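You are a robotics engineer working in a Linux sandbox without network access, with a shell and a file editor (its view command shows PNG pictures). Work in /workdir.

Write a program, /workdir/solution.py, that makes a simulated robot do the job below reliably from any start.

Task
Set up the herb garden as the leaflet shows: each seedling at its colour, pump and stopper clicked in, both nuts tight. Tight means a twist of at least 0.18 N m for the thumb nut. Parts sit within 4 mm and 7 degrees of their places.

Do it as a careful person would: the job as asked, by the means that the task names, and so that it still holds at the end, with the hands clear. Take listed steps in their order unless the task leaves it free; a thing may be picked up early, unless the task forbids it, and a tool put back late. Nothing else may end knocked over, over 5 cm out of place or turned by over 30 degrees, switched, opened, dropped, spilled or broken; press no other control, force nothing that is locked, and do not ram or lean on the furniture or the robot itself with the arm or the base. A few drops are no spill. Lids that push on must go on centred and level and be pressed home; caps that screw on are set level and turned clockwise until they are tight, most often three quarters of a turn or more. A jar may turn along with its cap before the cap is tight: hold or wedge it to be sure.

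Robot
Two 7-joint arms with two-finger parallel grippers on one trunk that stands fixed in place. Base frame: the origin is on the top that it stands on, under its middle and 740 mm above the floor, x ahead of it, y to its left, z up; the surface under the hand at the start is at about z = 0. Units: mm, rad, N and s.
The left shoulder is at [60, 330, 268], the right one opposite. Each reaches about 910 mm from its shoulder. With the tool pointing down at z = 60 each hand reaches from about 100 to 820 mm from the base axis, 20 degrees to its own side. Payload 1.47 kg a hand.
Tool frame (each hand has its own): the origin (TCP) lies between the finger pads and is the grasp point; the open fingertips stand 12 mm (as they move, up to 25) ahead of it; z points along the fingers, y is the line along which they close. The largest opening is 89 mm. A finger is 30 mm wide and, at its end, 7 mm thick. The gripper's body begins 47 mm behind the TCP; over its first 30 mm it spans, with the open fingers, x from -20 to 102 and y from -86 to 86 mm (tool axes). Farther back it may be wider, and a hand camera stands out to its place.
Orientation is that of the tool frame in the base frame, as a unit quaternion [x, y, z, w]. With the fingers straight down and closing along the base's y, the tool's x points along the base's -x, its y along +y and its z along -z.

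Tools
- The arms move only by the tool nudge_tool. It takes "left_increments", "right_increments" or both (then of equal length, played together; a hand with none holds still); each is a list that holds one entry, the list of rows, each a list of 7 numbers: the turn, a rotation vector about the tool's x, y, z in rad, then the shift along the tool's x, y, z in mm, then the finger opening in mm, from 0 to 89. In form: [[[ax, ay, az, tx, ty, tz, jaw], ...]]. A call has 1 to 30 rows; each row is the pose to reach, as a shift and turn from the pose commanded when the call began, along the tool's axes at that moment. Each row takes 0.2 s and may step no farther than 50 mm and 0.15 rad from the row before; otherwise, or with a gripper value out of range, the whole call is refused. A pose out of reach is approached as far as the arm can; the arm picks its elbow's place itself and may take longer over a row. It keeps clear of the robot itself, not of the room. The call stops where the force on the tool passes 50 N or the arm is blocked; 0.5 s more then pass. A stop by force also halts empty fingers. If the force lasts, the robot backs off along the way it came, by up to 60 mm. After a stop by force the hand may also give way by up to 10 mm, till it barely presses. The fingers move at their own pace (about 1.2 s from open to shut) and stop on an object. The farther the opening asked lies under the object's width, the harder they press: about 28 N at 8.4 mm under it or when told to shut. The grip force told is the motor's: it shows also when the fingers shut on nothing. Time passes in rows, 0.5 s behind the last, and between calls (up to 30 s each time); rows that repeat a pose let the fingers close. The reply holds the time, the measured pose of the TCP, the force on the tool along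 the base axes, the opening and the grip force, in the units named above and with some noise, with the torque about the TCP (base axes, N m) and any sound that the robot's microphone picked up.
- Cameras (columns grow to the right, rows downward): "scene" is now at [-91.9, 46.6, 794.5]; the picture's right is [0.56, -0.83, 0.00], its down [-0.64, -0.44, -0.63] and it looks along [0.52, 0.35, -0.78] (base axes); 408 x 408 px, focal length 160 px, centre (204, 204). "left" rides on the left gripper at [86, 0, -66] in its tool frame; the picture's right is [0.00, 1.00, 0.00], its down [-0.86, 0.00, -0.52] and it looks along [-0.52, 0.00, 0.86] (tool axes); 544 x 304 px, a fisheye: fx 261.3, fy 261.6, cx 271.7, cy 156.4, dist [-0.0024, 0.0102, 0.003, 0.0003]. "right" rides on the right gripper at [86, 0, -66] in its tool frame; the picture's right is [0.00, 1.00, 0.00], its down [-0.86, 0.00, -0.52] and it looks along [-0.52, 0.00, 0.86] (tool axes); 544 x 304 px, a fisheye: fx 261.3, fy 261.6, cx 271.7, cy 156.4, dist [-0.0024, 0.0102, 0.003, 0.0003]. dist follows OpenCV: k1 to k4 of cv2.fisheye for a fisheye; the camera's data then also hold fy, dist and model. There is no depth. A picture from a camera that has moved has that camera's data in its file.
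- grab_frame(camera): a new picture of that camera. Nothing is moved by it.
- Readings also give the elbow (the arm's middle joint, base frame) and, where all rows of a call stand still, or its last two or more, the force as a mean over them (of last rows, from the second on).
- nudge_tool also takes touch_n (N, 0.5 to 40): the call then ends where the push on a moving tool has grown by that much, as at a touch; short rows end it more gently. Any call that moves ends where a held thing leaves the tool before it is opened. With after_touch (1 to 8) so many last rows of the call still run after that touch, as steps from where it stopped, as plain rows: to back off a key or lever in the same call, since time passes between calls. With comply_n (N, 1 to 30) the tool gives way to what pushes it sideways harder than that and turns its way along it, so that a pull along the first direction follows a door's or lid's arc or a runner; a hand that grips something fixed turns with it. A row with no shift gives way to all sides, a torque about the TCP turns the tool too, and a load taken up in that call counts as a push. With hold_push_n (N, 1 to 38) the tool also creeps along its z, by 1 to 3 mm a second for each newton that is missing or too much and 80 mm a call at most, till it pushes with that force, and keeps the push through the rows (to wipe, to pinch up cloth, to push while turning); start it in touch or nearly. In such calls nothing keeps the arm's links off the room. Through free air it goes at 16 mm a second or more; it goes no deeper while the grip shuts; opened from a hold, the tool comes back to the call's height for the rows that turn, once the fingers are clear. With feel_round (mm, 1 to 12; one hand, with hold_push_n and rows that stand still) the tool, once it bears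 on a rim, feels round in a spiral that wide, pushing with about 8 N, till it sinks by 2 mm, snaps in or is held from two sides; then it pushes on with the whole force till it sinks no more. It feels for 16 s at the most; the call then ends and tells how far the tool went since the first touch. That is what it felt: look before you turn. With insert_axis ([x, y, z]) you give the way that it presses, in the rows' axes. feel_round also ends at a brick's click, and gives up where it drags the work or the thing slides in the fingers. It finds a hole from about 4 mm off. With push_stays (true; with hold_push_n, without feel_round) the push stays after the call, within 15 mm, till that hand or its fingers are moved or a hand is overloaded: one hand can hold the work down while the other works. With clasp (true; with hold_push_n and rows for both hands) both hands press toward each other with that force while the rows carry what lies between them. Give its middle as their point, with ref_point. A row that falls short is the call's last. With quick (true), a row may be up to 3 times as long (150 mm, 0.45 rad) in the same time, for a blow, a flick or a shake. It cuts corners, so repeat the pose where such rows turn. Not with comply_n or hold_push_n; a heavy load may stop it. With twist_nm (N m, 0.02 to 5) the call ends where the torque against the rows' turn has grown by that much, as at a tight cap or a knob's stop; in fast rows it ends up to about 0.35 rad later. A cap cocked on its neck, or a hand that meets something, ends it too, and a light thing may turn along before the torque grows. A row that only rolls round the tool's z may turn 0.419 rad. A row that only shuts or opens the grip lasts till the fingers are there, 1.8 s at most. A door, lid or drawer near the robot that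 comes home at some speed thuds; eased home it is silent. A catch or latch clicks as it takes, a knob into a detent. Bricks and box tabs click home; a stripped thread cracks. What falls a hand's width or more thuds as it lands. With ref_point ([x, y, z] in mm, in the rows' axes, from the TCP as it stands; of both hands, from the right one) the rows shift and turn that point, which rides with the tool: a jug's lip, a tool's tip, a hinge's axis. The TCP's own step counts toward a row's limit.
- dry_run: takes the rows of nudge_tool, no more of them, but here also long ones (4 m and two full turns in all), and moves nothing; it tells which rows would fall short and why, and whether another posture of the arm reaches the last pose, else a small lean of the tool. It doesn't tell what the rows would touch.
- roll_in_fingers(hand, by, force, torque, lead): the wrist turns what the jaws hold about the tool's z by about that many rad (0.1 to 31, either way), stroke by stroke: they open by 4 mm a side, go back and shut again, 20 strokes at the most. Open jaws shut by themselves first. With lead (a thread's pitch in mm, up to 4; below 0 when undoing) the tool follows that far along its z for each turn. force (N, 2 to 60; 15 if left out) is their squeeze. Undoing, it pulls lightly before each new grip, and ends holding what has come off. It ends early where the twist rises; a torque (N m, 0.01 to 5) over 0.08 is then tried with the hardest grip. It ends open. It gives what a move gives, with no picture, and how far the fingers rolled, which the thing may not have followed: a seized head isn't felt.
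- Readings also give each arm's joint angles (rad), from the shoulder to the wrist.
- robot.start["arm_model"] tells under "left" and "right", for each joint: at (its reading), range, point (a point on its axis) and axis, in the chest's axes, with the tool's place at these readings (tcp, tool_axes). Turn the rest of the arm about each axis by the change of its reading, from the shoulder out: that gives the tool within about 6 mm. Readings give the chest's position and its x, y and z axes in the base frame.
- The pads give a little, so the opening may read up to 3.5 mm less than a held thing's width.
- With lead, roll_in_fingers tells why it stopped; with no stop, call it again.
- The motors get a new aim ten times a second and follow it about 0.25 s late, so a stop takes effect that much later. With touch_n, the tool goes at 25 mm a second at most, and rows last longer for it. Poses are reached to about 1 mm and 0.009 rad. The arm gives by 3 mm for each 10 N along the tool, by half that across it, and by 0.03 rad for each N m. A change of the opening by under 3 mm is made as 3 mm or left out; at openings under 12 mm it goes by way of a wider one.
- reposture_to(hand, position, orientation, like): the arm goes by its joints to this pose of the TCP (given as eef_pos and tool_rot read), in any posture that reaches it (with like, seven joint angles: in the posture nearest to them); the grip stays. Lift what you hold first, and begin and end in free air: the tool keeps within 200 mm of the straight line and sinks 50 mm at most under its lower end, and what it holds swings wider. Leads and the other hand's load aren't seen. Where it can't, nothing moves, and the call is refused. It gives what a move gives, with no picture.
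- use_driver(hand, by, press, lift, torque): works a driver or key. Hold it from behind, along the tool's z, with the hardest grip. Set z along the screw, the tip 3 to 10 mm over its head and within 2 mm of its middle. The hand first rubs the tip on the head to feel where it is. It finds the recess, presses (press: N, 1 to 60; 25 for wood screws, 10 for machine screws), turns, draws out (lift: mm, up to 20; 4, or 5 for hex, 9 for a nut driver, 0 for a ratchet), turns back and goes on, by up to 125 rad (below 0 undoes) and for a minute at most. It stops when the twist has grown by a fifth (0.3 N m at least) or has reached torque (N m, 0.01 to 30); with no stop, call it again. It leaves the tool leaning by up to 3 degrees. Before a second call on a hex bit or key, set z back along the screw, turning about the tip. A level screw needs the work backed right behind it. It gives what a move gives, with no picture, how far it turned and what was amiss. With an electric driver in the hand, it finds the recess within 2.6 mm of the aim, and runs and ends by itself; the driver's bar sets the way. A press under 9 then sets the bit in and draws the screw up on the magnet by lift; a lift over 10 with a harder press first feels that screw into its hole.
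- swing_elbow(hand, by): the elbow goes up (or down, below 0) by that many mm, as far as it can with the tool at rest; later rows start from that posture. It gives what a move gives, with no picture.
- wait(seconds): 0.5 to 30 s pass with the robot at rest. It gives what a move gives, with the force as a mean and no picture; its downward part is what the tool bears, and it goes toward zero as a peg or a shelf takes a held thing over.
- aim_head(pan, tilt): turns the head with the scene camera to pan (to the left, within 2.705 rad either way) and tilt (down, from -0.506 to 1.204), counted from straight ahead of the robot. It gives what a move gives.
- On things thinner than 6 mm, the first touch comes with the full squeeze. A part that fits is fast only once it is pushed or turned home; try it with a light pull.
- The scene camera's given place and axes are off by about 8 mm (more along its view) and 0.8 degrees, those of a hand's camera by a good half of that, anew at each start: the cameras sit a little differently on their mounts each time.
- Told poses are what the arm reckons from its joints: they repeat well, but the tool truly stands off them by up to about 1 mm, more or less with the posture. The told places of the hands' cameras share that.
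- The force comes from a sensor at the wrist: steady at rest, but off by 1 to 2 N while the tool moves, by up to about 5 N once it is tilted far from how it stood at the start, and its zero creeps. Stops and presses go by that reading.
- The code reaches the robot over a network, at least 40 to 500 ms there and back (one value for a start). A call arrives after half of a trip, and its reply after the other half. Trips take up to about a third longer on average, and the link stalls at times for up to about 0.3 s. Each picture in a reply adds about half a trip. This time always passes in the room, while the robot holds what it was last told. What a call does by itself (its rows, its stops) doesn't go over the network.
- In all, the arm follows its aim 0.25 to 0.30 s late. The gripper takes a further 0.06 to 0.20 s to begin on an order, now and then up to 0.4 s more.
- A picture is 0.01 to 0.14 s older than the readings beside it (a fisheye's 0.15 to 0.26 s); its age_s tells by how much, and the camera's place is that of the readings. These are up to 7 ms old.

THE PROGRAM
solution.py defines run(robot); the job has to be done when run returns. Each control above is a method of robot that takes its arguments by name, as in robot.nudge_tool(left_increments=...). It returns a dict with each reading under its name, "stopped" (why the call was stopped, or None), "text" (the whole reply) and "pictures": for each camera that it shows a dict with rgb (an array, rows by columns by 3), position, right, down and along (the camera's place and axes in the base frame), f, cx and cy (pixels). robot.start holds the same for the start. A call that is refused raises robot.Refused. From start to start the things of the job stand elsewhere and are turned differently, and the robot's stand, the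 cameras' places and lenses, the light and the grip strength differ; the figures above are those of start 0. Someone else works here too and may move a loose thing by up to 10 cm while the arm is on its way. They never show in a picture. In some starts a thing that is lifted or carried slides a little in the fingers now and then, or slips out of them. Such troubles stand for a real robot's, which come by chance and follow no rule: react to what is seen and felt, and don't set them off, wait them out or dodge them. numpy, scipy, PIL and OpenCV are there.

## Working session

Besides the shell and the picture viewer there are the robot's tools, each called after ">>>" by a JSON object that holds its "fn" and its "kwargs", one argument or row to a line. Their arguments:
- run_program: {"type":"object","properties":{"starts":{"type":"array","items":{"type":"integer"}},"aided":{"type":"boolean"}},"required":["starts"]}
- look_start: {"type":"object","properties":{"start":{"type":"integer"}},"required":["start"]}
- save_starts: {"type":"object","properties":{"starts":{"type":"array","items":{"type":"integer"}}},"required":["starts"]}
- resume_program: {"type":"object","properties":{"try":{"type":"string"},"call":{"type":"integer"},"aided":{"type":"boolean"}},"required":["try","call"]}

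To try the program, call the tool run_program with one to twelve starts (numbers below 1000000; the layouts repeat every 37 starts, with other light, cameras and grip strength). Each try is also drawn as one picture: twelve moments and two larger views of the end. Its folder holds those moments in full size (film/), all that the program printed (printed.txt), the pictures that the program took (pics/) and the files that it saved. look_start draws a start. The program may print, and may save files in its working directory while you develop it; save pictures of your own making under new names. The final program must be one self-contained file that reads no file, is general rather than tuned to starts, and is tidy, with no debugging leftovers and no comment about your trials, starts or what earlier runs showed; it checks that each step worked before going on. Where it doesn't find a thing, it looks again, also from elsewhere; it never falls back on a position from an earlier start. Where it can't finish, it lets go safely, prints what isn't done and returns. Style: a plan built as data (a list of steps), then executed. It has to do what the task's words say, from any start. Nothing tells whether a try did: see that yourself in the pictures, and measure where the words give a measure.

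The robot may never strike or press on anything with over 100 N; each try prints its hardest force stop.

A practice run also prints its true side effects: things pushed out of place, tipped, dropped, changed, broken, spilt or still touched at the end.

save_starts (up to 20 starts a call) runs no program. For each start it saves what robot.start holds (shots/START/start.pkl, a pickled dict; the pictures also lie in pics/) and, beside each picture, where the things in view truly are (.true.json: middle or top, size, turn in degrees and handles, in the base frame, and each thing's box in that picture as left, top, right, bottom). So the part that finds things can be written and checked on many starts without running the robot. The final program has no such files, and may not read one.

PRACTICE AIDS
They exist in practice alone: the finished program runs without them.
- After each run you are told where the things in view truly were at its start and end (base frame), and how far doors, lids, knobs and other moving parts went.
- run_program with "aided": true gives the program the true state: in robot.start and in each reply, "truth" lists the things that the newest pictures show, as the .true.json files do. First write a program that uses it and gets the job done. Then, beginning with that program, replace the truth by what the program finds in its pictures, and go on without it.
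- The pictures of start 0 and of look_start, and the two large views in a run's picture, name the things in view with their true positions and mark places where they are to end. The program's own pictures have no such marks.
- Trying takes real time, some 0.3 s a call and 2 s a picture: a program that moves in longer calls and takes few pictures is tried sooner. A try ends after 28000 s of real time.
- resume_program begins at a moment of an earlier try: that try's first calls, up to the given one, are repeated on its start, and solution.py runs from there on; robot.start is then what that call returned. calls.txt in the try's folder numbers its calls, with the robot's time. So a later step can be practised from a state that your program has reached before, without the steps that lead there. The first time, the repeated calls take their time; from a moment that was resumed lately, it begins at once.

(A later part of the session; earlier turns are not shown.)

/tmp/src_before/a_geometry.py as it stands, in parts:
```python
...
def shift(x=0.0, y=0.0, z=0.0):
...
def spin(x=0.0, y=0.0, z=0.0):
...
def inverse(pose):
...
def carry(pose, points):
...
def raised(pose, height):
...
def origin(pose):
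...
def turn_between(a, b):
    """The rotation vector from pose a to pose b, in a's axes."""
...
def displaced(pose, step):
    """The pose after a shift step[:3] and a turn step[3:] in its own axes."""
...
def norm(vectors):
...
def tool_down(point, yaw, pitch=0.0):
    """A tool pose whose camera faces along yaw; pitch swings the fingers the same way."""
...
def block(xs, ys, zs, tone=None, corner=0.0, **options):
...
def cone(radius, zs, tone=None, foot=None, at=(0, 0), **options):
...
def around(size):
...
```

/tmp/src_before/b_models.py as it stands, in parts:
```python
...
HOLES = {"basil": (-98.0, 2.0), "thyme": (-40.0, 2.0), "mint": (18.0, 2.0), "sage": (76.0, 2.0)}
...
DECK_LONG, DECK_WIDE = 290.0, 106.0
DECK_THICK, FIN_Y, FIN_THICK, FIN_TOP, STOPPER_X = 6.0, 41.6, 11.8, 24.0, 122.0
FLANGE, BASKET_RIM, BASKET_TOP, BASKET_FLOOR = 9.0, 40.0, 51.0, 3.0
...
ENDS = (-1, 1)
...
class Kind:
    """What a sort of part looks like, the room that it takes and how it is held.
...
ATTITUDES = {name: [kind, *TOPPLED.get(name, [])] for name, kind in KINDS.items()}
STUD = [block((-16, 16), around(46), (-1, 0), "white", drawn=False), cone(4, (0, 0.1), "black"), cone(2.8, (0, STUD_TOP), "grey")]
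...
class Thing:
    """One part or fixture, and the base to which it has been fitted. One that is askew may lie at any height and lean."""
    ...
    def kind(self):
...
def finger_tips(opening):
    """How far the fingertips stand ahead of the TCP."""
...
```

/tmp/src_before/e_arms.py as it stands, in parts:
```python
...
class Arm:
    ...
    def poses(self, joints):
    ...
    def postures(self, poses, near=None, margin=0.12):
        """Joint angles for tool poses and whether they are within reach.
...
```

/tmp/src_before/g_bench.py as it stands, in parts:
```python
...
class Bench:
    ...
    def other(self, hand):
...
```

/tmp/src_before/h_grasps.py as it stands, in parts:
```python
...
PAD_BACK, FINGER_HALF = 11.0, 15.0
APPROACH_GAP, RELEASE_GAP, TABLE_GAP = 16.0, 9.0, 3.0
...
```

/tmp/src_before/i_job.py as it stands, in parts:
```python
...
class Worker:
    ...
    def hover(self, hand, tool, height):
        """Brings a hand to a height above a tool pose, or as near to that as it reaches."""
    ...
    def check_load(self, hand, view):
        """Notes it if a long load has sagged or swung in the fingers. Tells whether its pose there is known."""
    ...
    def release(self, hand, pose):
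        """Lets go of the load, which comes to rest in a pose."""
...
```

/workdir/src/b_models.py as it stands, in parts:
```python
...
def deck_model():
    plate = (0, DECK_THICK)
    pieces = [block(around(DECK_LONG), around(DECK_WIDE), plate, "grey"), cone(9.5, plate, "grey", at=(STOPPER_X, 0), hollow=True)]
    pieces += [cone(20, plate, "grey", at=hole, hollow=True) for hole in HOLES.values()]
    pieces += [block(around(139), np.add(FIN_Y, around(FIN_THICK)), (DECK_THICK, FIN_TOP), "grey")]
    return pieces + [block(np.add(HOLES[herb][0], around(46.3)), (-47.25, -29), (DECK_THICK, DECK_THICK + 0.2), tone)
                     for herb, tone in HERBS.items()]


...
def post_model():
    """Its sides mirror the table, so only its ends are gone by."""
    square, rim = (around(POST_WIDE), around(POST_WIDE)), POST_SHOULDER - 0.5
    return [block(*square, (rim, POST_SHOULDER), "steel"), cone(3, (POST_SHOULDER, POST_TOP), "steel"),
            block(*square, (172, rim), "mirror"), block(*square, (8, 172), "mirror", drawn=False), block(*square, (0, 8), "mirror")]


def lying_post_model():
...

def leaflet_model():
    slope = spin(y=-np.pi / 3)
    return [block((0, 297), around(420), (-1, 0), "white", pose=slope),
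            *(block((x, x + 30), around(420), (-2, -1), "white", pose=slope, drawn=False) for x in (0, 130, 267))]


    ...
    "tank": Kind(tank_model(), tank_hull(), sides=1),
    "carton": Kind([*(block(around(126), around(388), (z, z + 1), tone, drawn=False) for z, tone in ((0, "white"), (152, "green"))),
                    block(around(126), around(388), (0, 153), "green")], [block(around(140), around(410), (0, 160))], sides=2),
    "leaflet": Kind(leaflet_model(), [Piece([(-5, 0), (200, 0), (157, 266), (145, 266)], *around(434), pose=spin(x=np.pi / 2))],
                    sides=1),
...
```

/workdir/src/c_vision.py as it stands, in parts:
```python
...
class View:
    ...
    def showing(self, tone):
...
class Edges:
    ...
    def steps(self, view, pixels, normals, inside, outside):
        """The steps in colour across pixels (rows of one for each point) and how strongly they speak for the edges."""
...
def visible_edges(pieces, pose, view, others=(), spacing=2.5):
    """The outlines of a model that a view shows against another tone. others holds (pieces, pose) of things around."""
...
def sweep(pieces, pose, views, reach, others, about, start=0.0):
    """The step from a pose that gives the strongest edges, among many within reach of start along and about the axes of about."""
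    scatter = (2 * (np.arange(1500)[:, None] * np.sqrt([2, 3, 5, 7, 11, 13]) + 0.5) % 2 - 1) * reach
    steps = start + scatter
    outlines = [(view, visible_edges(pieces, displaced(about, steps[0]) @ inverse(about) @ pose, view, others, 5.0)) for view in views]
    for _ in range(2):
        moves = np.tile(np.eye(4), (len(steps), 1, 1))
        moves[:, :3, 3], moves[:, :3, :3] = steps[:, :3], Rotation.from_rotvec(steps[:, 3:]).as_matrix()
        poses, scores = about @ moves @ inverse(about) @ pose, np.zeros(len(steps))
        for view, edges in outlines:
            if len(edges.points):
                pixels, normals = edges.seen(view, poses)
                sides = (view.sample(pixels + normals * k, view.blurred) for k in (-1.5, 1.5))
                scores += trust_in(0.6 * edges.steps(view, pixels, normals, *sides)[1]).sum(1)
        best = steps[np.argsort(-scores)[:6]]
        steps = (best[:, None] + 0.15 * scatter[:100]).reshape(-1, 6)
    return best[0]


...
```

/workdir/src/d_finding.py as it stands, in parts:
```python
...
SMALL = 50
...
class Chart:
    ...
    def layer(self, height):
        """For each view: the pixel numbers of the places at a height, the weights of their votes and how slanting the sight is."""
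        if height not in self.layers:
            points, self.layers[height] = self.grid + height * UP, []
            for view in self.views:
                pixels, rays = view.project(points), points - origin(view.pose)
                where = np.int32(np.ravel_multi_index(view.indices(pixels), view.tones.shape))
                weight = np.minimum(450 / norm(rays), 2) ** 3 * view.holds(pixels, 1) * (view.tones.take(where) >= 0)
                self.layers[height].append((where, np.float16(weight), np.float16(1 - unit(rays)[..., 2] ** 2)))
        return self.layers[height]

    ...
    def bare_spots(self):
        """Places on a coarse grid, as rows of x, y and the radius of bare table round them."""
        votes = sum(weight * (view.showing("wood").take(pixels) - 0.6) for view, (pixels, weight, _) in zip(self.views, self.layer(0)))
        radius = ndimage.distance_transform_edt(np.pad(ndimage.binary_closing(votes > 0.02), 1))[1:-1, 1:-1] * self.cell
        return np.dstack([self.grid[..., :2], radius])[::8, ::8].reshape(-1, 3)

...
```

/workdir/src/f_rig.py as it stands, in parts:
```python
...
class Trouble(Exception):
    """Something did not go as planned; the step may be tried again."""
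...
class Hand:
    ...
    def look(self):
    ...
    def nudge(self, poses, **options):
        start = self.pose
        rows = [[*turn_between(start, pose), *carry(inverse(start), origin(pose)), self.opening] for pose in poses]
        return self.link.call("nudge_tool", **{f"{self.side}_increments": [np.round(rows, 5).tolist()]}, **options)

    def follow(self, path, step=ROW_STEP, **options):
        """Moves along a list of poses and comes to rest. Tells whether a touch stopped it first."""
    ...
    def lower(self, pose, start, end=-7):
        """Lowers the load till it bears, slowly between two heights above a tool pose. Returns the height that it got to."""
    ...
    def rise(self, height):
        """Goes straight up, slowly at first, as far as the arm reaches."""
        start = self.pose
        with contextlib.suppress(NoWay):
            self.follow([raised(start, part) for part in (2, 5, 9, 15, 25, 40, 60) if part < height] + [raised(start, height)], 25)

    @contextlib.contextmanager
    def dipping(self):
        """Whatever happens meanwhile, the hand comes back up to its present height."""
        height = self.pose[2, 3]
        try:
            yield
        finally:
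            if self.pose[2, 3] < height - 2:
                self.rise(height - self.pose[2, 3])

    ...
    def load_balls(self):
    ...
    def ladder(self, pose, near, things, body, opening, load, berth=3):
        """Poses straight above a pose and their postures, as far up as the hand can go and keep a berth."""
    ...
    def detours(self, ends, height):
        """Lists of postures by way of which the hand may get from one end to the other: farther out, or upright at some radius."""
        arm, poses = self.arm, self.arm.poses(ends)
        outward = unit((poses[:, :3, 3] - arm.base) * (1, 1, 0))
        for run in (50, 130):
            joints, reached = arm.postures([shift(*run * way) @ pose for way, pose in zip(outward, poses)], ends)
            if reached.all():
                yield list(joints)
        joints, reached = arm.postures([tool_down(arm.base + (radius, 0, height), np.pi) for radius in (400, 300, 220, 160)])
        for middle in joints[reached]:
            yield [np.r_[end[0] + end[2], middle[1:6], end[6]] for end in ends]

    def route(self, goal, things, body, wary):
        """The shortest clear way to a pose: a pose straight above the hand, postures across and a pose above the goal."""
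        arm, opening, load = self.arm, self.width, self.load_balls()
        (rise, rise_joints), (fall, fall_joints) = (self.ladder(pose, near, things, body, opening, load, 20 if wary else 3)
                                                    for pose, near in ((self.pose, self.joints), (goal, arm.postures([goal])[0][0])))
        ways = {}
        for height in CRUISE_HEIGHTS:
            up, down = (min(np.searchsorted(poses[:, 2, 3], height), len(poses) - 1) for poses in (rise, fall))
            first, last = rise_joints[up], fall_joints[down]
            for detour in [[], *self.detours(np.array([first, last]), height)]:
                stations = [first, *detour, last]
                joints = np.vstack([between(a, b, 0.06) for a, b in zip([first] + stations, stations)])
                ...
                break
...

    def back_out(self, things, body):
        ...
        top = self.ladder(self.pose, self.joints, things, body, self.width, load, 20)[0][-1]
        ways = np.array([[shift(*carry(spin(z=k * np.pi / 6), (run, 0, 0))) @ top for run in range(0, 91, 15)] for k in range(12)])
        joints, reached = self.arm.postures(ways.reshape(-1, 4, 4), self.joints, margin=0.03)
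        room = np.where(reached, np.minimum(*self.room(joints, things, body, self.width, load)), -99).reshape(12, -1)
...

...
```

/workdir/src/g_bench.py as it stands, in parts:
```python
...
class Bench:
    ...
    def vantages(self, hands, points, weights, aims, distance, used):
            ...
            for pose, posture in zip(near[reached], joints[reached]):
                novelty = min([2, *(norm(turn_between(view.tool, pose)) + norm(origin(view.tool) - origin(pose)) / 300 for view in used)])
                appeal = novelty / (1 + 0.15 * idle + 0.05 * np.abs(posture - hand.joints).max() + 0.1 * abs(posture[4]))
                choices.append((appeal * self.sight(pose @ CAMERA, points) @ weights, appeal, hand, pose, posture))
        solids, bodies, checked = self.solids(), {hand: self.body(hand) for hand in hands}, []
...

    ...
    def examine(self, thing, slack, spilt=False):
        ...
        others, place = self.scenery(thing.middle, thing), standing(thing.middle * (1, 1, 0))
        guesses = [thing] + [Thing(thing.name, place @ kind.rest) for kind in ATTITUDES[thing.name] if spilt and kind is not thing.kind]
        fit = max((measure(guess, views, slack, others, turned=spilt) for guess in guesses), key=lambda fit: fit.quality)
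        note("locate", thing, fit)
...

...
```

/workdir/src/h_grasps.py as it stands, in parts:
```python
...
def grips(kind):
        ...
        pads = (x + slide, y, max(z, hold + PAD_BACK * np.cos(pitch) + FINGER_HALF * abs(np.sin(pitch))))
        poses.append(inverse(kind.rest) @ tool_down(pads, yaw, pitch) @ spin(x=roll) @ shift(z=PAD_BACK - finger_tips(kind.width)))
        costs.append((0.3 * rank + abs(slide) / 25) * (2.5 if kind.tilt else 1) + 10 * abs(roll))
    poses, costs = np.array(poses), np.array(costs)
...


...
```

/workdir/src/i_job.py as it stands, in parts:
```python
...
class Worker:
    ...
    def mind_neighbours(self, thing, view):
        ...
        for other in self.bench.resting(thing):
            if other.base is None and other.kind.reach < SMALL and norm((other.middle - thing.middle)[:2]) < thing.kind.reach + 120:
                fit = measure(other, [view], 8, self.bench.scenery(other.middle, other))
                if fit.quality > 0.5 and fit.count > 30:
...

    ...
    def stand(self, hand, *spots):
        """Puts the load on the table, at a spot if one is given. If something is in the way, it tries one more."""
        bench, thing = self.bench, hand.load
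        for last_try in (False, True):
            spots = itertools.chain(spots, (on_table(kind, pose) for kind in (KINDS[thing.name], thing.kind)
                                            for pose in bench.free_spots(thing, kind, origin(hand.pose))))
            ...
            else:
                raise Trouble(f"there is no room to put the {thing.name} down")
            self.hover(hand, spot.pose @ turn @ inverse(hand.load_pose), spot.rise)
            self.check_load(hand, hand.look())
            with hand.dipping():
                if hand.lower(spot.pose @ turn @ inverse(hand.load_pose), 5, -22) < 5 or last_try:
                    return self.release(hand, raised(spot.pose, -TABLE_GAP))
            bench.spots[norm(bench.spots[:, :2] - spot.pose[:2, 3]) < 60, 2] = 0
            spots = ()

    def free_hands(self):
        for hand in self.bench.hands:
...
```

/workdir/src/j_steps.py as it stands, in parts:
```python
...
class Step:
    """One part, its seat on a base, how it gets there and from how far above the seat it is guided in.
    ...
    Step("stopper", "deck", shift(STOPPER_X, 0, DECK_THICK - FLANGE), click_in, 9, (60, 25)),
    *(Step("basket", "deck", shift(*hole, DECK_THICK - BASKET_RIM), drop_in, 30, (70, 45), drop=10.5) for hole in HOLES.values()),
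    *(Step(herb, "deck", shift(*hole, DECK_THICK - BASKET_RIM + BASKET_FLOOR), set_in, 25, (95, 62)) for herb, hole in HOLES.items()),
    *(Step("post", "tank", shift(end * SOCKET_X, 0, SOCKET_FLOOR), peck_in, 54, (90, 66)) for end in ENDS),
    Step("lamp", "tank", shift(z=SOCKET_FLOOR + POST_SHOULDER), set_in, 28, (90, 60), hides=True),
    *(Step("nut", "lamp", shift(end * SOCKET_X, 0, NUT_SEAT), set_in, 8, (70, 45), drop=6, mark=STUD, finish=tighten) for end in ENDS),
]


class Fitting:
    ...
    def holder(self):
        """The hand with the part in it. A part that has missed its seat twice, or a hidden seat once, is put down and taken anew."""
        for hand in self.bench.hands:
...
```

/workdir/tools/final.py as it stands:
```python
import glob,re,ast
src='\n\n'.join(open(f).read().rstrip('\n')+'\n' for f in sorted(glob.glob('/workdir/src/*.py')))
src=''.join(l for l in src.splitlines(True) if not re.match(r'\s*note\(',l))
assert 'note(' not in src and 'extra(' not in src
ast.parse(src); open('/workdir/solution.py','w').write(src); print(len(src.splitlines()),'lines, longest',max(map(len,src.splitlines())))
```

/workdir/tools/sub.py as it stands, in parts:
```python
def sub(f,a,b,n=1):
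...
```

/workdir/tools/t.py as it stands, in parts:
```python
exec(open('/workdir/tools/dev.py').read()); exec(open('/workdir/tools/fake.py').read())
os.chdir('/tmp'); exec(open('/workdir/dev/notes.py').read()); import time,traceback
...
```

```bash
cd /workdir; cat > /tmp/e.py <<'EOF'
import sys; sys.path.insert(0,'/workdir/tools')
from sub import sub
sub('i_job.py','''        """Puts the load on the table, at a spot if one is given. If something is in the way, it tries one more."""
        bench, thing = self.bench, hand.load
        for last_try in (False, True):
''','''        """Puts the load on the table, at a spot if one is given. If something is in the way, it tries others."""
        bench, thing = self.bench, hand.load
        for tries_left in (2, 1, 0):
''')
sub('i_job.py','''            else:
                raise Trouble(f"there is no room to put the {thing.name} down")
            self.hover(hand, spot.pose @ turn @ inverse(hand.load_pose), spot.rise)
            self.check_load(hand, hand.look())
            with hand.dipping():
                if hand.lower(spot.pose @ turn @ inverse(hand.load_pose), 5, -22) < 5 or last_try:
                    return self.release(hand, raised(spot.pose, -TABLE_GAP))
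            bench.spots[norm(bench.spots[:, :2] - spot.pose[:2, 3]) < 60, 2] = 0
            spots = ()
''','''            else:
                break
            with contextlib.suppress(NoWay):
                self.hover(hand, spot.pose @ turn @ inverse(hand.load_pose), spot.rise)
                self.check_load(hand, hand.look())
                with hand.dipping():
                    if hand.lower(spot.pose @ turn @ inverse(hand.load_pose), 5, -22) < 5 or not tries_left:
                        return self.release(hand, raised(spot.pose, -TABLE_GAP))
            bench.spots[norm(bench.spots[:, :2] - spot.pose[:2, 3]) < 60, 2] = 0
            spots = ()
        raise Trouble(f"there is no room to put the {thing.name} down")
''')
sub('i_job.py','''            if other.base is None and other.kind.reach < SMALL and norm((other.middle - thing.middle)[:2]) < thing.kind.reach + 120:
''','''            close = norm((other.middle - thing.middle)[:2]) < thing.kind.reach + 120
            if close and other.base is None and other.kind.reach < SMALL:
''')
sub('b_models.py','''    pieces = [block(around(DECK_LONG), around(DECK_WIDE), plate, "grey"), cone(9.5, plate, "grey", at=(STOPPER_X, 0), hollow=True)]
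''','''    pieces = [block(around(DECK_LONG), around(DECK_WIDE), plate, "grey"),
              cone(9.5, plate, "grey", at=(STOPPER_X, 0), hollow=True)]
''')
sub('b_models.py','''            block(*square, (172, rim), "mirror"), block(*square, (8, 172), "mirror", drawn=False), block(*square, (0, 8), "mirror")]
''','''            block(*square, (172, rim), "mirror"), block(*square, (8, 172), "mirror", drawn=False),
            block(*square, (0, 8), "mirror")]
''')
sub('b_models.py','''    "carton": Kind([*(block(around(126), around(388), (z, z + 1), tone, drawn=False) for z, tone in ((0, "white"), (152, "green"))),
                    block(around(126), around(388), (0, 153), "green")], [block(around(140), around(410), (0, 160))], sides=2),
''','''    "carton": Kind(carton_model(), [block(around(140), around(410), (0, 160))], sides=2),
''')
sub('b_models.py','''def leaflet_model():
''','''def carton_model():
    outline = around(126), around(388)
    return [block(*outline, (0, 1), "white", drawn=False), block(*outline, (152, 153), "green", drawn=False),
            block(*outline, (0, 153), "green")]


def leaflet_model():
''')
sub('c_vision.py','''    outlines = [(view, visible_edges(pieces, displaced(about, steps[0]) @ inverse(about) @ pose, view, others, 5.0)) for view in views]
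''','''    first = displaced(about, steps[0]) @ inverse(about) @ pose
    outlines = [(view, visible_edges(pieces, first, view, others, 5.0)) for view in views]
''')
sub('d_finding.py','''"""For each view: the pixel numbers of the places at a height, the weights of their votes and how slanting the sight is."""''','''"""For each view: the pixel numbers of the places at a height, their weights and how slanting the sight is."""''')
sub('d_finding.py','''        votes = sum(weight * (view.showing("wood").take(pixels) - 0.6) for view, (pixels, weight, _) in zip(self.views, self.layer(0)))
''','''        votes = sum(weight * (view.showing("wood").take(pixels) - 0.6)
                    for view, (pixels, weight, _) in zip(self.views, self.layer(0)))
''')
sub('f_rig.py','''        start = self.pose
        with contextlib.suppress(NoWay):
            self.follow([raised(start, part) for part in (2, 5, 9, 15, 25, 40, 60) if part < height] + [raised(start, height)], 25)
''','''        stages = [stage for stage in (2, 5, 9, 15, 25, 40, 60) if stage < height] + [height]
        with contextlib.suppress(NoWay):
            self.follow([raised(self.pose, stage) for stage in stages], 25)
''')
sub('f_rig.py','''"""Lists of postures by way of which the hand may get from one end to the other: farther out, or upright at some radius."""''','''"""Lists of postures that may lead from one end to the other: farther out, or upright at some radius."""''')
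sub('f_rig.py','''        arm, opening, load = self.arm, self.width, self.load_balls()
        (rise, rise_joints), (fall, fall_joints) = (self.ladder(pose, near, things, body, opening, load, 20 if wary else 3)
                                                    for pose, near in ((self.pose, self.joints), (goal, arm.postures([goal])[0][0])))
''','''        arm, opening, load, berth = self.arm, self.width, self.load_balls(), 20 if wary else 3
        rise, rise_joints = self.ladder(self.pose, self.joints, things, body, opening, load, berth)
        fall, fall_joints = self.ladder(goal, arm.postures([goal])[0][0], things, body, opening, load, berth)
''')
sub('f_rig.py','''        ways = np.array([[shift(*carry(spin(z=k * np.pi / 6), (run, 0, 0))) @ top for run in range(0, 91, 15)] for k in range(12)])
''','''        ways = np.array([[shift(run * np.cos(yaw), run * np.sin(yaw)) @ top for run in range(0, 91, 15)]
                         for yaw in np.arange(12) * np.pi / 6])
''')
sub('g_bench.py','''                novelty = min([2, *(norm(turn_between(view.tool, pose)) + norm(origin(view.tool) - origin(pose)) / 300 for view in used)])
''','''                novelty = min([2, *(norm(turn_between(view.tool, pose)) + norm(origin(view.tool) - origin(pose)) / 300
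                                    for view in used)])
''')
sub('g_bench.py','''        guesses = [thing] + [Thing(thing.name, place @ kind.rest) for kind in ATTITUDES[thing.name] if spilt and kind is not thing.kind]
''','''        attitudes = [kind for kind in ATTITUDES[thing.name] if spilt and kind is not thing.kind]
        guesses = [thing] + [Thing(thing.name, place @ kind.rest) for kind in attitudes]
''')
sub('h_grasps.py','''        poses.append(inverse(kind.rest) @ tool_down(pads, yaw, pitch) @ spin(x=roll) @ shift(z=PAD_BACK - finger_tips(kind.width)))
''','''        tool = tool_down(pads, yaw, pitch) @ spin(x=roll) @ shift(z=PAD_BACK - finger_tips(kind.width))
        poses.append(inverse(kind.rest) @ tool)
''')
sub('j_steps.py','''    *(Step("basket", "deck", shift(*hole, DECK_THICK - BASKET_RIM), drop_in, 30, (70, 45), drop=10.5) for hole in HOLES.values()),
    *(Step(herb, "deck", shift(*hole, DECK_THICK - BASKET_RIM + BASKET_FLOOR), set_in, 25, (95, 62)) for herb, hole in HOLES.items()),
''','''    *(Step("basket", "deck", shift(*hole, DECK_THICK - BASKET_RIM), drop_in, 30, (70, 45), drop=10.5)
      for hole in HOLES.values()),
    *(Step(herb, "deck", shift(*hole, DECK_THICK - BASKET_RIM + BASKET_FLOOR), set_in, 25, (95, 62))
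      for herb, hole in HOLES.items()),
''')
sub('j_steps.py','''drop=6, mark=STUD, finish=tighten) for end in ENDS),
''','''drop=6, mark=STUD, finish=tighten)
      for end in ENDS),
''')
sub('j_steps.py','''"""The hand with the part in it. A part that has missed its seat twice, or a hidden seat once, is put down and taken anew."""''','''"""The hand with the part in it. After two misses, or one at a hidden seat, the part is put down and taken anew."""''')
EOF
python3 /tmp/e.py; python3 tools/final.py; python3 tools/unused.py; cat tools/t.py | head -30; (time python3 tools/t.py 9 22) 2>&1 | tail -12
```

```text
2291 lines, longest 130
['__post_init__', 'numpy']
claim {'claimed'}
exec(open('/workdir/tools/dev.py').read()); exec(open('/workdir/tools/fake.py').read())
os.chdir('/tmp'); exec(open('/workdir/dev/notes.py').read()); import time,traceback
Hand.look=lambda s:type('V',(),{'screens':[0],'mount':s.mount,'tool':s.pose})()
measure=lambda thing,*a,**k:Fit(thing.pose,1,1,np.zeros(6)); fit_model=lambda m,p,*a,**k:Fit(p,1,1,np.zeros(6)); Hand.holds=lambda s,k:True; sweep=lambda m,p,*a,**k:p
measure_held=lambda k,p,*a:(Fit(p,1,1,np.zeros(6)),)*2
right_way_round=lambda t,v:t.pose
Hand.lower=lambda s,p,st,e=0:(s.move(p),0)[1]
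for k in map(int,sys.argv[1:]):
    b=cached_bench(k); t0=time.time()
    Fake.roll_in_fingers=lambda s,**k:s.reply(stopped='the twist rose to the torque')
    _r=Fake.reply; Fake.reply=lambda s,**k:_r(s,heard='snap',**k)
    w=Worker(b)
    for step in PLAN:
        t=time.time(); f=Fitting(w,step); persist(f.attempt,f.recover)
    w.stand_down(); print(k,'calls',b.link.calls,b.link.readings['time_s'],'cpu',round(time.time()-t0),flush=True)
9 calls 10 839.6 cpu 38
22 calls 3 690.8 cpu 42

real	1m21.020s
user	1m48.175s
sys	0m0.682s
```

>>> {"fn": "run_program", "kwargs": {
  "starts": [1001,1002,1003,1004,1005,1006]
}}

```text
start 1001: the program ran to its end; ended at 1685 s after 757 calls; force stops 0; side effects: none; picture: runs/035_start1001/film.png
truly, at the start (base frame, mm): herb garden tank middle [297.0, 259.0, 35.0], turned -97.0 degrees; planting deck middle [386.0, 560.0, 26.0], turned -7.0 degrees; net basket middle [235.0, -62.0, 26.0], turned -10.0 degrees; basil seedling middle [360.0, -155.0, 47.0], turned -91.0 degrees; net basket middle [134.0, -43.0, 26.0], turned 179.0 degrees; thyme seedling middle [252.0, -153.0, 47.0], turned -91.0 degrees; net basket middle [333.0, -259.0, 26.0], turned -3.0 degrees; mint seedling middle [498.0, -197.0, 43.0], turned -147.0 degrees; net basket middle [544.0, -100.0, 26.0], turned -3.0 degrees; sage seedling middle [306.0, -154.0, 47.0], turned -91.0 degrees; lamp post middle [150.0, 682.0, 115.0], turned -61.0 degrees; lamp post middle [206.0, 713.0, 115.0], turned -61.0 degrees; grow lamp middle [452.0, 279.0, 22.0], turned 99.0 degrees; water pump middle [254.0, 22.0, 23.0], turned -58.0 degrees; thumb nut middle [401.0, 35.0, 10.0], turned -113.0 degrees; thumb nut middle [557.0, -20.0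, 10.0], turned 93.0 degrees
truly, at the end (base frame, mm): herb garden tank middle [293.0, 261.0, 35.0], turned -96.0 degrees; planting deck middle [295.0, 260.0, 72.0], turned -96.0 degrees; basil seedling middle [308.0, 357.0, 72.0], turned 158.0 degrees; thyme seedling middle [301.0, 299.0, 72.0], turned -67.0 degrees; mint seedling middle [294.0, 241.0, 72.0], turned 161.0 degrees; sage seedling middle [288.0, 183.0, 72.0], turned -66.0 degrees; lamp post middle [312.0, 424.0, 115.0], turned 82.0 degrees; lamp post middle [276.0, 97.0, 115.0], turned 172.0 degrees; grow lamp middle [295.0, 261.0, 204.0], turned 84.0 degrees; thumb nut middle [276.0, 97.0, 220.0], turned 160.0 degrees; thumb nut middle [312.0, 424.0, 219.0], turned -111.0 degrees
Trying again: the stopper is not where it was

start 1002: the program ran to its end; ended at 1735 s after 816 calls; force stops 0; side effects: none; picture: runs/035_start1002/film.png
truly, at the start (base frame, mm): herb garden tank middle [241.0, 78.0, 35.0], turned 120.0 degrees; planting deck middle [346.0, 347.0, 26.0], turned 1.0 degrees; net basket middle [58.0, -195.0, 26.0], turned -93.0 degrees; basil seedling middle [352.0, -355.0, 47.0], turned -90.0 degrees; net basket middle [394.0, -471.0, 26.0], turned -167.0 degrees; thyme seedling middle [244.0, -355.0, 47.0], turned -90.0 degrees; net basket middle [168.0, -217.0, 26.0], turned 27.0 degrees; mint seedling middle [515.0, -468.0, 43.0], turned 132.0 degrees; net basket middle [580.0, -257.0, 26.0], turned 104.0 degrees; sage seedling middle [292.0, -257.0, 43.0], turned 125.0 degrees; lamp post middle [352.0, 450.0, 115.0], turned -85.0 degrees; lamp post middle [416.0, 456.0, 115.0], turned -85.0 degrees; grow lamp middle [434.0, 89.0, 22.0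], turned -90.0 degrees; water pump middle [308.0, -150.0, 17.0], turned -31.0 degrees; thumb nut middle [480.0, -142.0, 10.0], turned -75.0 degrees; thumb nut middle [397.0, -159.0, 10.0], turned -21.0 degrees
truly, at the end (base frame, mm): herb garden tank middle [243.0, 83.0, 35.0], turned 121.0 degrees; planting deck middle [242.0, 84.0, 72.0], turned 121.0 degrees; net basket middle [202.0, 148.0, 52.0], turned -93.0 degrees; basil seedling middle [291.0, 0.0, 72.0], turned -29.0 degrees; net basket middle [261.0, 48.0, 52.0], turned -91.0 degrees; thyme seedling middle [260.0, 48.0, 72.0], turned -179.0 degrees; net basket middle [231.0, 99.0, 52.0], turned 61.0 degrees; mint seedling middle [230.0, 100.0, 72.0], turned -32.0 degrees; net basket middle [291.0, -1.0, 52.0], turned 47.0 degrees; sage seedling middle [202.0, 148.0, 72.0], turned 140.0 degrees; lamp post middle [159.0, 224.0, 115.0], turned -150.0 degrees; lamp post middle [326.0, -59.0, 115.0], turned -151.0 degrees; grow lamp middle [242.0, 83.0, 204.0], turned -59.0 degrees; thumb nut middle [159.0, 224.0, 219.0], turned -47.0 degrees; thumb nut middle [326.0, -59.0, 219.0], turned 133.0 degrees
Trying again: the right hand met something at [ 302. -146.   38.]

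start 1003: the program ran to its end; ended at 1680 s after 769 calls; force stops 0; side effects: none; picture: runs/035_start1003/film.png
truly, at the start (base frame, mm): herb garden tank middle [202.0, 543.0, 35.0], turned 13.0 degrees; planting deck middle [463.0, 775.0, 26.0], turned 0.0 degrees; net basket middle [612.0, 151.0, 26.0], turned 2.0 degrees; basil seedling middle [524.0, 101.0, 43.0], turned -52.0 degrees; net basket middle [330.0, 174.0, 26.0], turned 142.0 degrees; thyme seedling middle [142.0, 82.0, 43.0], turned -152.0 degrees; net basket middle [356.0, 319.0, 26.0], turned 135.0 degrees; mint seedling middle [412.0, 45.0, 47.0], turned -90.0 degrees; net basket middle [536.0, 173.0, 26.0], turned 47.0 degrees; sage seedling middle [304.0, 46.0, 47.0], turned -90.0 degrees; lamp post middle [265.0, 892.0, 115.0], turned -95.0 degrees; lamp post middle [328.0, 886.0, 115.0], turned -95.0 degrees; grow lamp middle [444.0, 444.0, 22.0], turned -96.0 degrees; water pump middle [243.0, 137.0, 17.0], turned -4.0 degrees; thumb nut middle [396.0, 194.0, 10.0], turned -9.0 degrees; thumb nut middle [461.0, 169.0, 10.0], turned 173.0 degrees
truly, at the end (base frame, mm): herb garden tank middle [204.0, 541.0, 35.0], turned 13.0 degrees; planting deck middle [204.0, 543.0, 72.0], turned 13.0 degrees; net basket middle [164.0, 535.0, 52.0], turned 104.0 degrees; basil seedling middle [108.0, 522.0, 72.0], turned 51.0 degrees; net basket middle [278.0, 562.0, 52.0], turned 119.0 degrees; thyme seedling middle [165.0, 535.0, 72.0], turned -22.0 degrees; net basket middle [108.0, 522.0, 52.0], turned -152.0 degrees; mint seedling middle [221.0, 549.0, 72.0], turned 13.0 degrees; net basket middle [221.0, 549.0, 52.0], turned -180.0 degrees; sage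 seedling middle [277.0, 562.0, 72.0], turned -63.0 degrees; lamp post middle [364.0, 579.0, 115.0], turned -169.0 degrees; lamp post middle [44.0, 504.0, 115.0], turned 13.0 degrees; grow lamp middle [204.0, 542.0, 204.0], turned -167.0 degrees; thumb nut middle [364.0, 579.0, 219.0], turned -95.0 degrees; thumb nut middle [44.0, 504.0, 219.0], turned 126.0 degrees; filler stopper middle [323.0, 570.0, 70.0], turned 13.0 degrees
Trying again: stopped in row 10 (left hand): the held thing left the tool; the commanded pose is now the measured one
Trying again: the basket is not where it was

start 1004: the program ran to its end; ended at 1974 s after 878 calls; force stops 0; side effects: none; picture: runs/035_start1004/film.png
truly, at the start (base frame, mm): herb garden tank middle [251.0, 175.0, 35.0], turned 64.0 degrees; planting deck middle [349.0, 491.0, 26.0], turned 0.0 degrees; net basket middle [217.0, -372.0, 26.0], turned -86.0 degrees; basil seedling middle [407.0, -222.0, 47.0], turned -89.0 degrees; net basket middle [159.0, -73.0, 26.0], turned -159.0 degrees; thyme seedling middle [264.0, -186.0, 43.0], turned -116.0 degrees; net basket middle [630.0, -130.0, 26.0], turned 78.0 degrees; mint seedling middle [415.0, -305.0, 43.0], turned 157.0 degrees; net basket middle [532.0, -95.0, 26.0], turned 110.0 degrees; sage seedling middle [353.0, -223.0, 47.0], turned -89.0 degrees; lamp post middle [211.0, 600.0, 115.0], turned -85.0 degrees; lamp post middle [274.0, 606.0, 115.0], turned -85.0 degrees; grow lamp middle [466.0, 155.0, 22.0], turned -87.0 degrees; water pump middle [49.0, -95.0, 17.0], turned 55.0 degrees; thumb nut middle [315.0, -75.0, 10.0], turned -16.0 degrees; thumb nut middle [423.0, -61.0, 10.0], turned -124.0 degrees
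truly, at the end (base frame, mm): herb garden tank middle [258.0, 179.0, 35.0], turned 63.0 degrees; planting deck middle [259.0, 179.0, 72.0], turned 63.0 degrees; net basket middle [292.0, 248.0, 52.0], turned -51.0 degrees; basil seedling middle [212.0, 92.0, 72.0], turned 5.0 degrees; net basket middle [239.0, 145.0, 52.0], turned -96.0 degrees; thyme seedling middle [238.0, 145.0, 72.0], turned -83.0 degrees; net basket middle [265.0, 196.0, 52.0], turned -101.0 degrees; mint seedling middle [265.0, 196.0, 72.0], turned -142.0 degrees; net basket middle [212.0, 93.0, 52.0], turned -171.0 degrees; sage seedling middle [292.0, 248.0, 72.0], turned -41.0 degrees; lamp post middle [182.0, 33.0, 115.0], turned -119.0 degrees; lamp post middle [332.0, 325.0, 115.0], turned 152.0 degrees; grow lamp middle [259.0, 179.0, 204.0], turned 63.0 degrees; thumb nut middle [182.0, 33.0, 219.0], turned 73.0 degrees; thumb nut middle [332.0, 325.0, 219.0], turned -18.0 degrees; filler stopper middle [314.0, 288.0, 70.0], turned 63.0 degrees
Trying again: stopped in row 10 (left hand): the held thing left the tool; the commanded pose is now the measured one
Trying again: the nut is not where it was

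start 1005: the program ran to its end; ended at 1662 s after 686 calls; force stops 0; side effects: none; picture: runs/035_start1005/film.png
truly, at the start (base frame, mm): herb garden tank middle [272.0, -234.0, 35.0], turned -53.0 degrees; planting deck middle [216.0, 80.0, 26.0], turned 46.0 degrees; net basket middle [469.0, -474.0, 26.0], turned 144.0 degrees; basil seedling middle [776.0, -487.0, 43.0], turned -115.0 degrees; net basket middle [486.0, -577.0, 26.0], turned -95.0 degrees; thyme seedling middle [636.0, -503.0, 47.0], turned -45.0 degrees; net basket middle [670.0, -574.0, 26.0], turned -162.0 degrees; mint seedling middle [847.0, -376.0, 43.0], turned -109.0 degrees; net basket middle [576.0, -352.0, 26.0], turned -71.0 degrees; sage seedling middle [674.0, -465.0, 47.0], turned -45.0 degrees; lamp post middle [138.0, 146.0, 115.0], turned -49.0 degrees; lamp post middle [186.0, 188.0, 115.0], turned -49.0 degrees; grow lamp middle [486.0, -71.0, 22.0], turned -47.0 degrees; water pump middle [519.0, -387.0, 17.0], turned 130.0 degrees; thumb nut middle [636.0, -289.0, 10.0], turned -104.0 degrees; thumb nut middle [673.0, -230.0, 10.0], turned 63.0 degrees
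truly, at the end (base frame, mm): herb garden tank middle [274.0, -238.0, 35.0], turned -53.0 degrees; planting deck middle [274.0, -237.0, 72.0], turned -53.0 degrees; net basket middle [287.0, -249.0, 52.0], turned -175.0 degrees; basil seedling middle [217.0, -158.0, 72.0], turned 164.0 degrees; net basket middle [252.0, -204.0, 52.0], turned -41.0 degrees; thyme seedling middle [252.0, -204.0, 72.0], turned -22.0 degrees; net basket middle [322.0, -296.0, 52.0], turned -119.0 degrees; mint seedling middle [288.0, -249.0, 72.0], turned 154.0 degrees; net basket middle [218.0, -158.0, 52.0], turned -17.0 degrees; sage seedling middle [323.0, -297.0, 72.0], turned -21.0 degrees; lamp post middle [176.0, -107.0, 115.0], turned 36.0 degrees; lamp post middle [373.0, -369.0, 115.0], turned -144.0 degrees; grow lamp middle [274.0, -240.0, 204.0], turned -53.0 degrees; thumb nut middle [176.0, -107.0, 219.0], turned -43.0 degrees; thumb nut middle [373.0, -369.0, 219.0], turned 36.0 degrees; filler stopper middle [348.0, -334.0, 70.0], turned 127.0 degrees
Trying again: the basket is not where it was
Trying again: the nut does not go in

start 1006: the program ran to its end; ended at 1861 s after 736 calls; force stops 0; side effects: none; picture: runs/035_start1006/film.png
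truly, at the start (base frame, mm): herb garden tank middle [291.0, 267.0, 35.0], turned -91.0 degrees; planting deck middle [148.0, 541.0, 23.0], turned -173.0 degrees; net basket middle [79.0, 136.0, 26.0], turned -58.0 degrees; basil seedling middle [380.0, -263.0, 43.0], turned -55.0 degrees; net basket middle [596.0, -100.0, 26.0], turned -156.0 degrees; thyme seedling middle [113.0, -68.0, 43.0], turned 150.0 degrees; net basket middle [312.0, -78.0, 26.0], turned -162.0 degrees; mint seedling middle [406.0, -155.0, 47.0], turned -90.0 degrees; net basket middle [518.0, -15.0, 26.0], turned 76.0 degrees; sage seedling middle [298.0, -155.0, 47.0], turned -90.0 degrees; lamp post middle [290.0, 673.0, 115.0], turned -78.0 degrees; lamp post middle [352.0, 687.0, 115.0], turned -78.0 degrees; grow lamp middle [440.0, 267.0, 22.0], turned -97.0 degrees; water pump middle [223.0, 10.0, 17.0], turned 140.0 degrees; thumb nut middle [375.0, -19.0, 10.0], turned -87.0 degrees; thumb nut middle [426.0, -29.0, 10.0], turned 9.0 degrees
truly, at the end (base frame, mm): herb garden tank middle [287.0, 268.0, 35.0], turned -90.0 degrees; planting deck middle [288.0, 268.0, 72.0], turned -91.0 degrees; net basket middle [288.0, 192.0, 52.0], turned 45.0 degrees; basil seedling middle [290.0, 366.0, 72.0], turned -133.0 degrees; net basket middle [290.0, 251.0, 52.0], turned 4.0 degrees; thyme seedling middle [290.0, 310.0, 72.0], turned -76.0 degrees; net basket middle [290.0, 365.0, 52.0], turned 61.0 degrees; mint seedling middle [289.0, 251.0, 72.0], turned 104.0 degrees; net basket middle [290.0, 309.0, 52.0], turned 30.0 degrees; sage seedling middle [287.0, 192.0, 72.0], turned -61.0 degrees; lamp post middle [287.0, 104.0, 115.0], turned 88.0 degrees; lamp post middle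 [289.0, 431.0, 115.0], turned -91.0 degrees; grow lamp middle [289.0, 269.0, 204.0], turned -91.0 degrees; thumb nut middle [287.0, 104.0, 219.0], turned -65.0 degrees; thumb nut middle [289.0, 431.0, 219.0], turned 136.0 degrees; filler stopper middle [286.0, 146.0, 70.0], turned -91.0 degrees
```

```bash
cd /workdir; ls runs/035_start1001 runs/035_start1001/film; ls runs/035_start1001/pics | tail -5; cat runs/035_start1001/printed.txt; cp solution.py /workdir/tools/solution_035.py
```

```text
runs/035_start1001:
calls.txt
film
film.png
pics
printed.txt
solution.py

runs/035_start1001/film:
00_0s.png
01_48s.png
02_91s.png
03_157s.png
04_260s.png
05_361s.png
06_561s.png
07_730s.png
08_900s.png
09_1110s.png
10_1318s.png
11_1685s.png
798_right.png
801_right.json
801_right.png
810_right.json
810_right.png
Trying again: the stopper is not where it was
```

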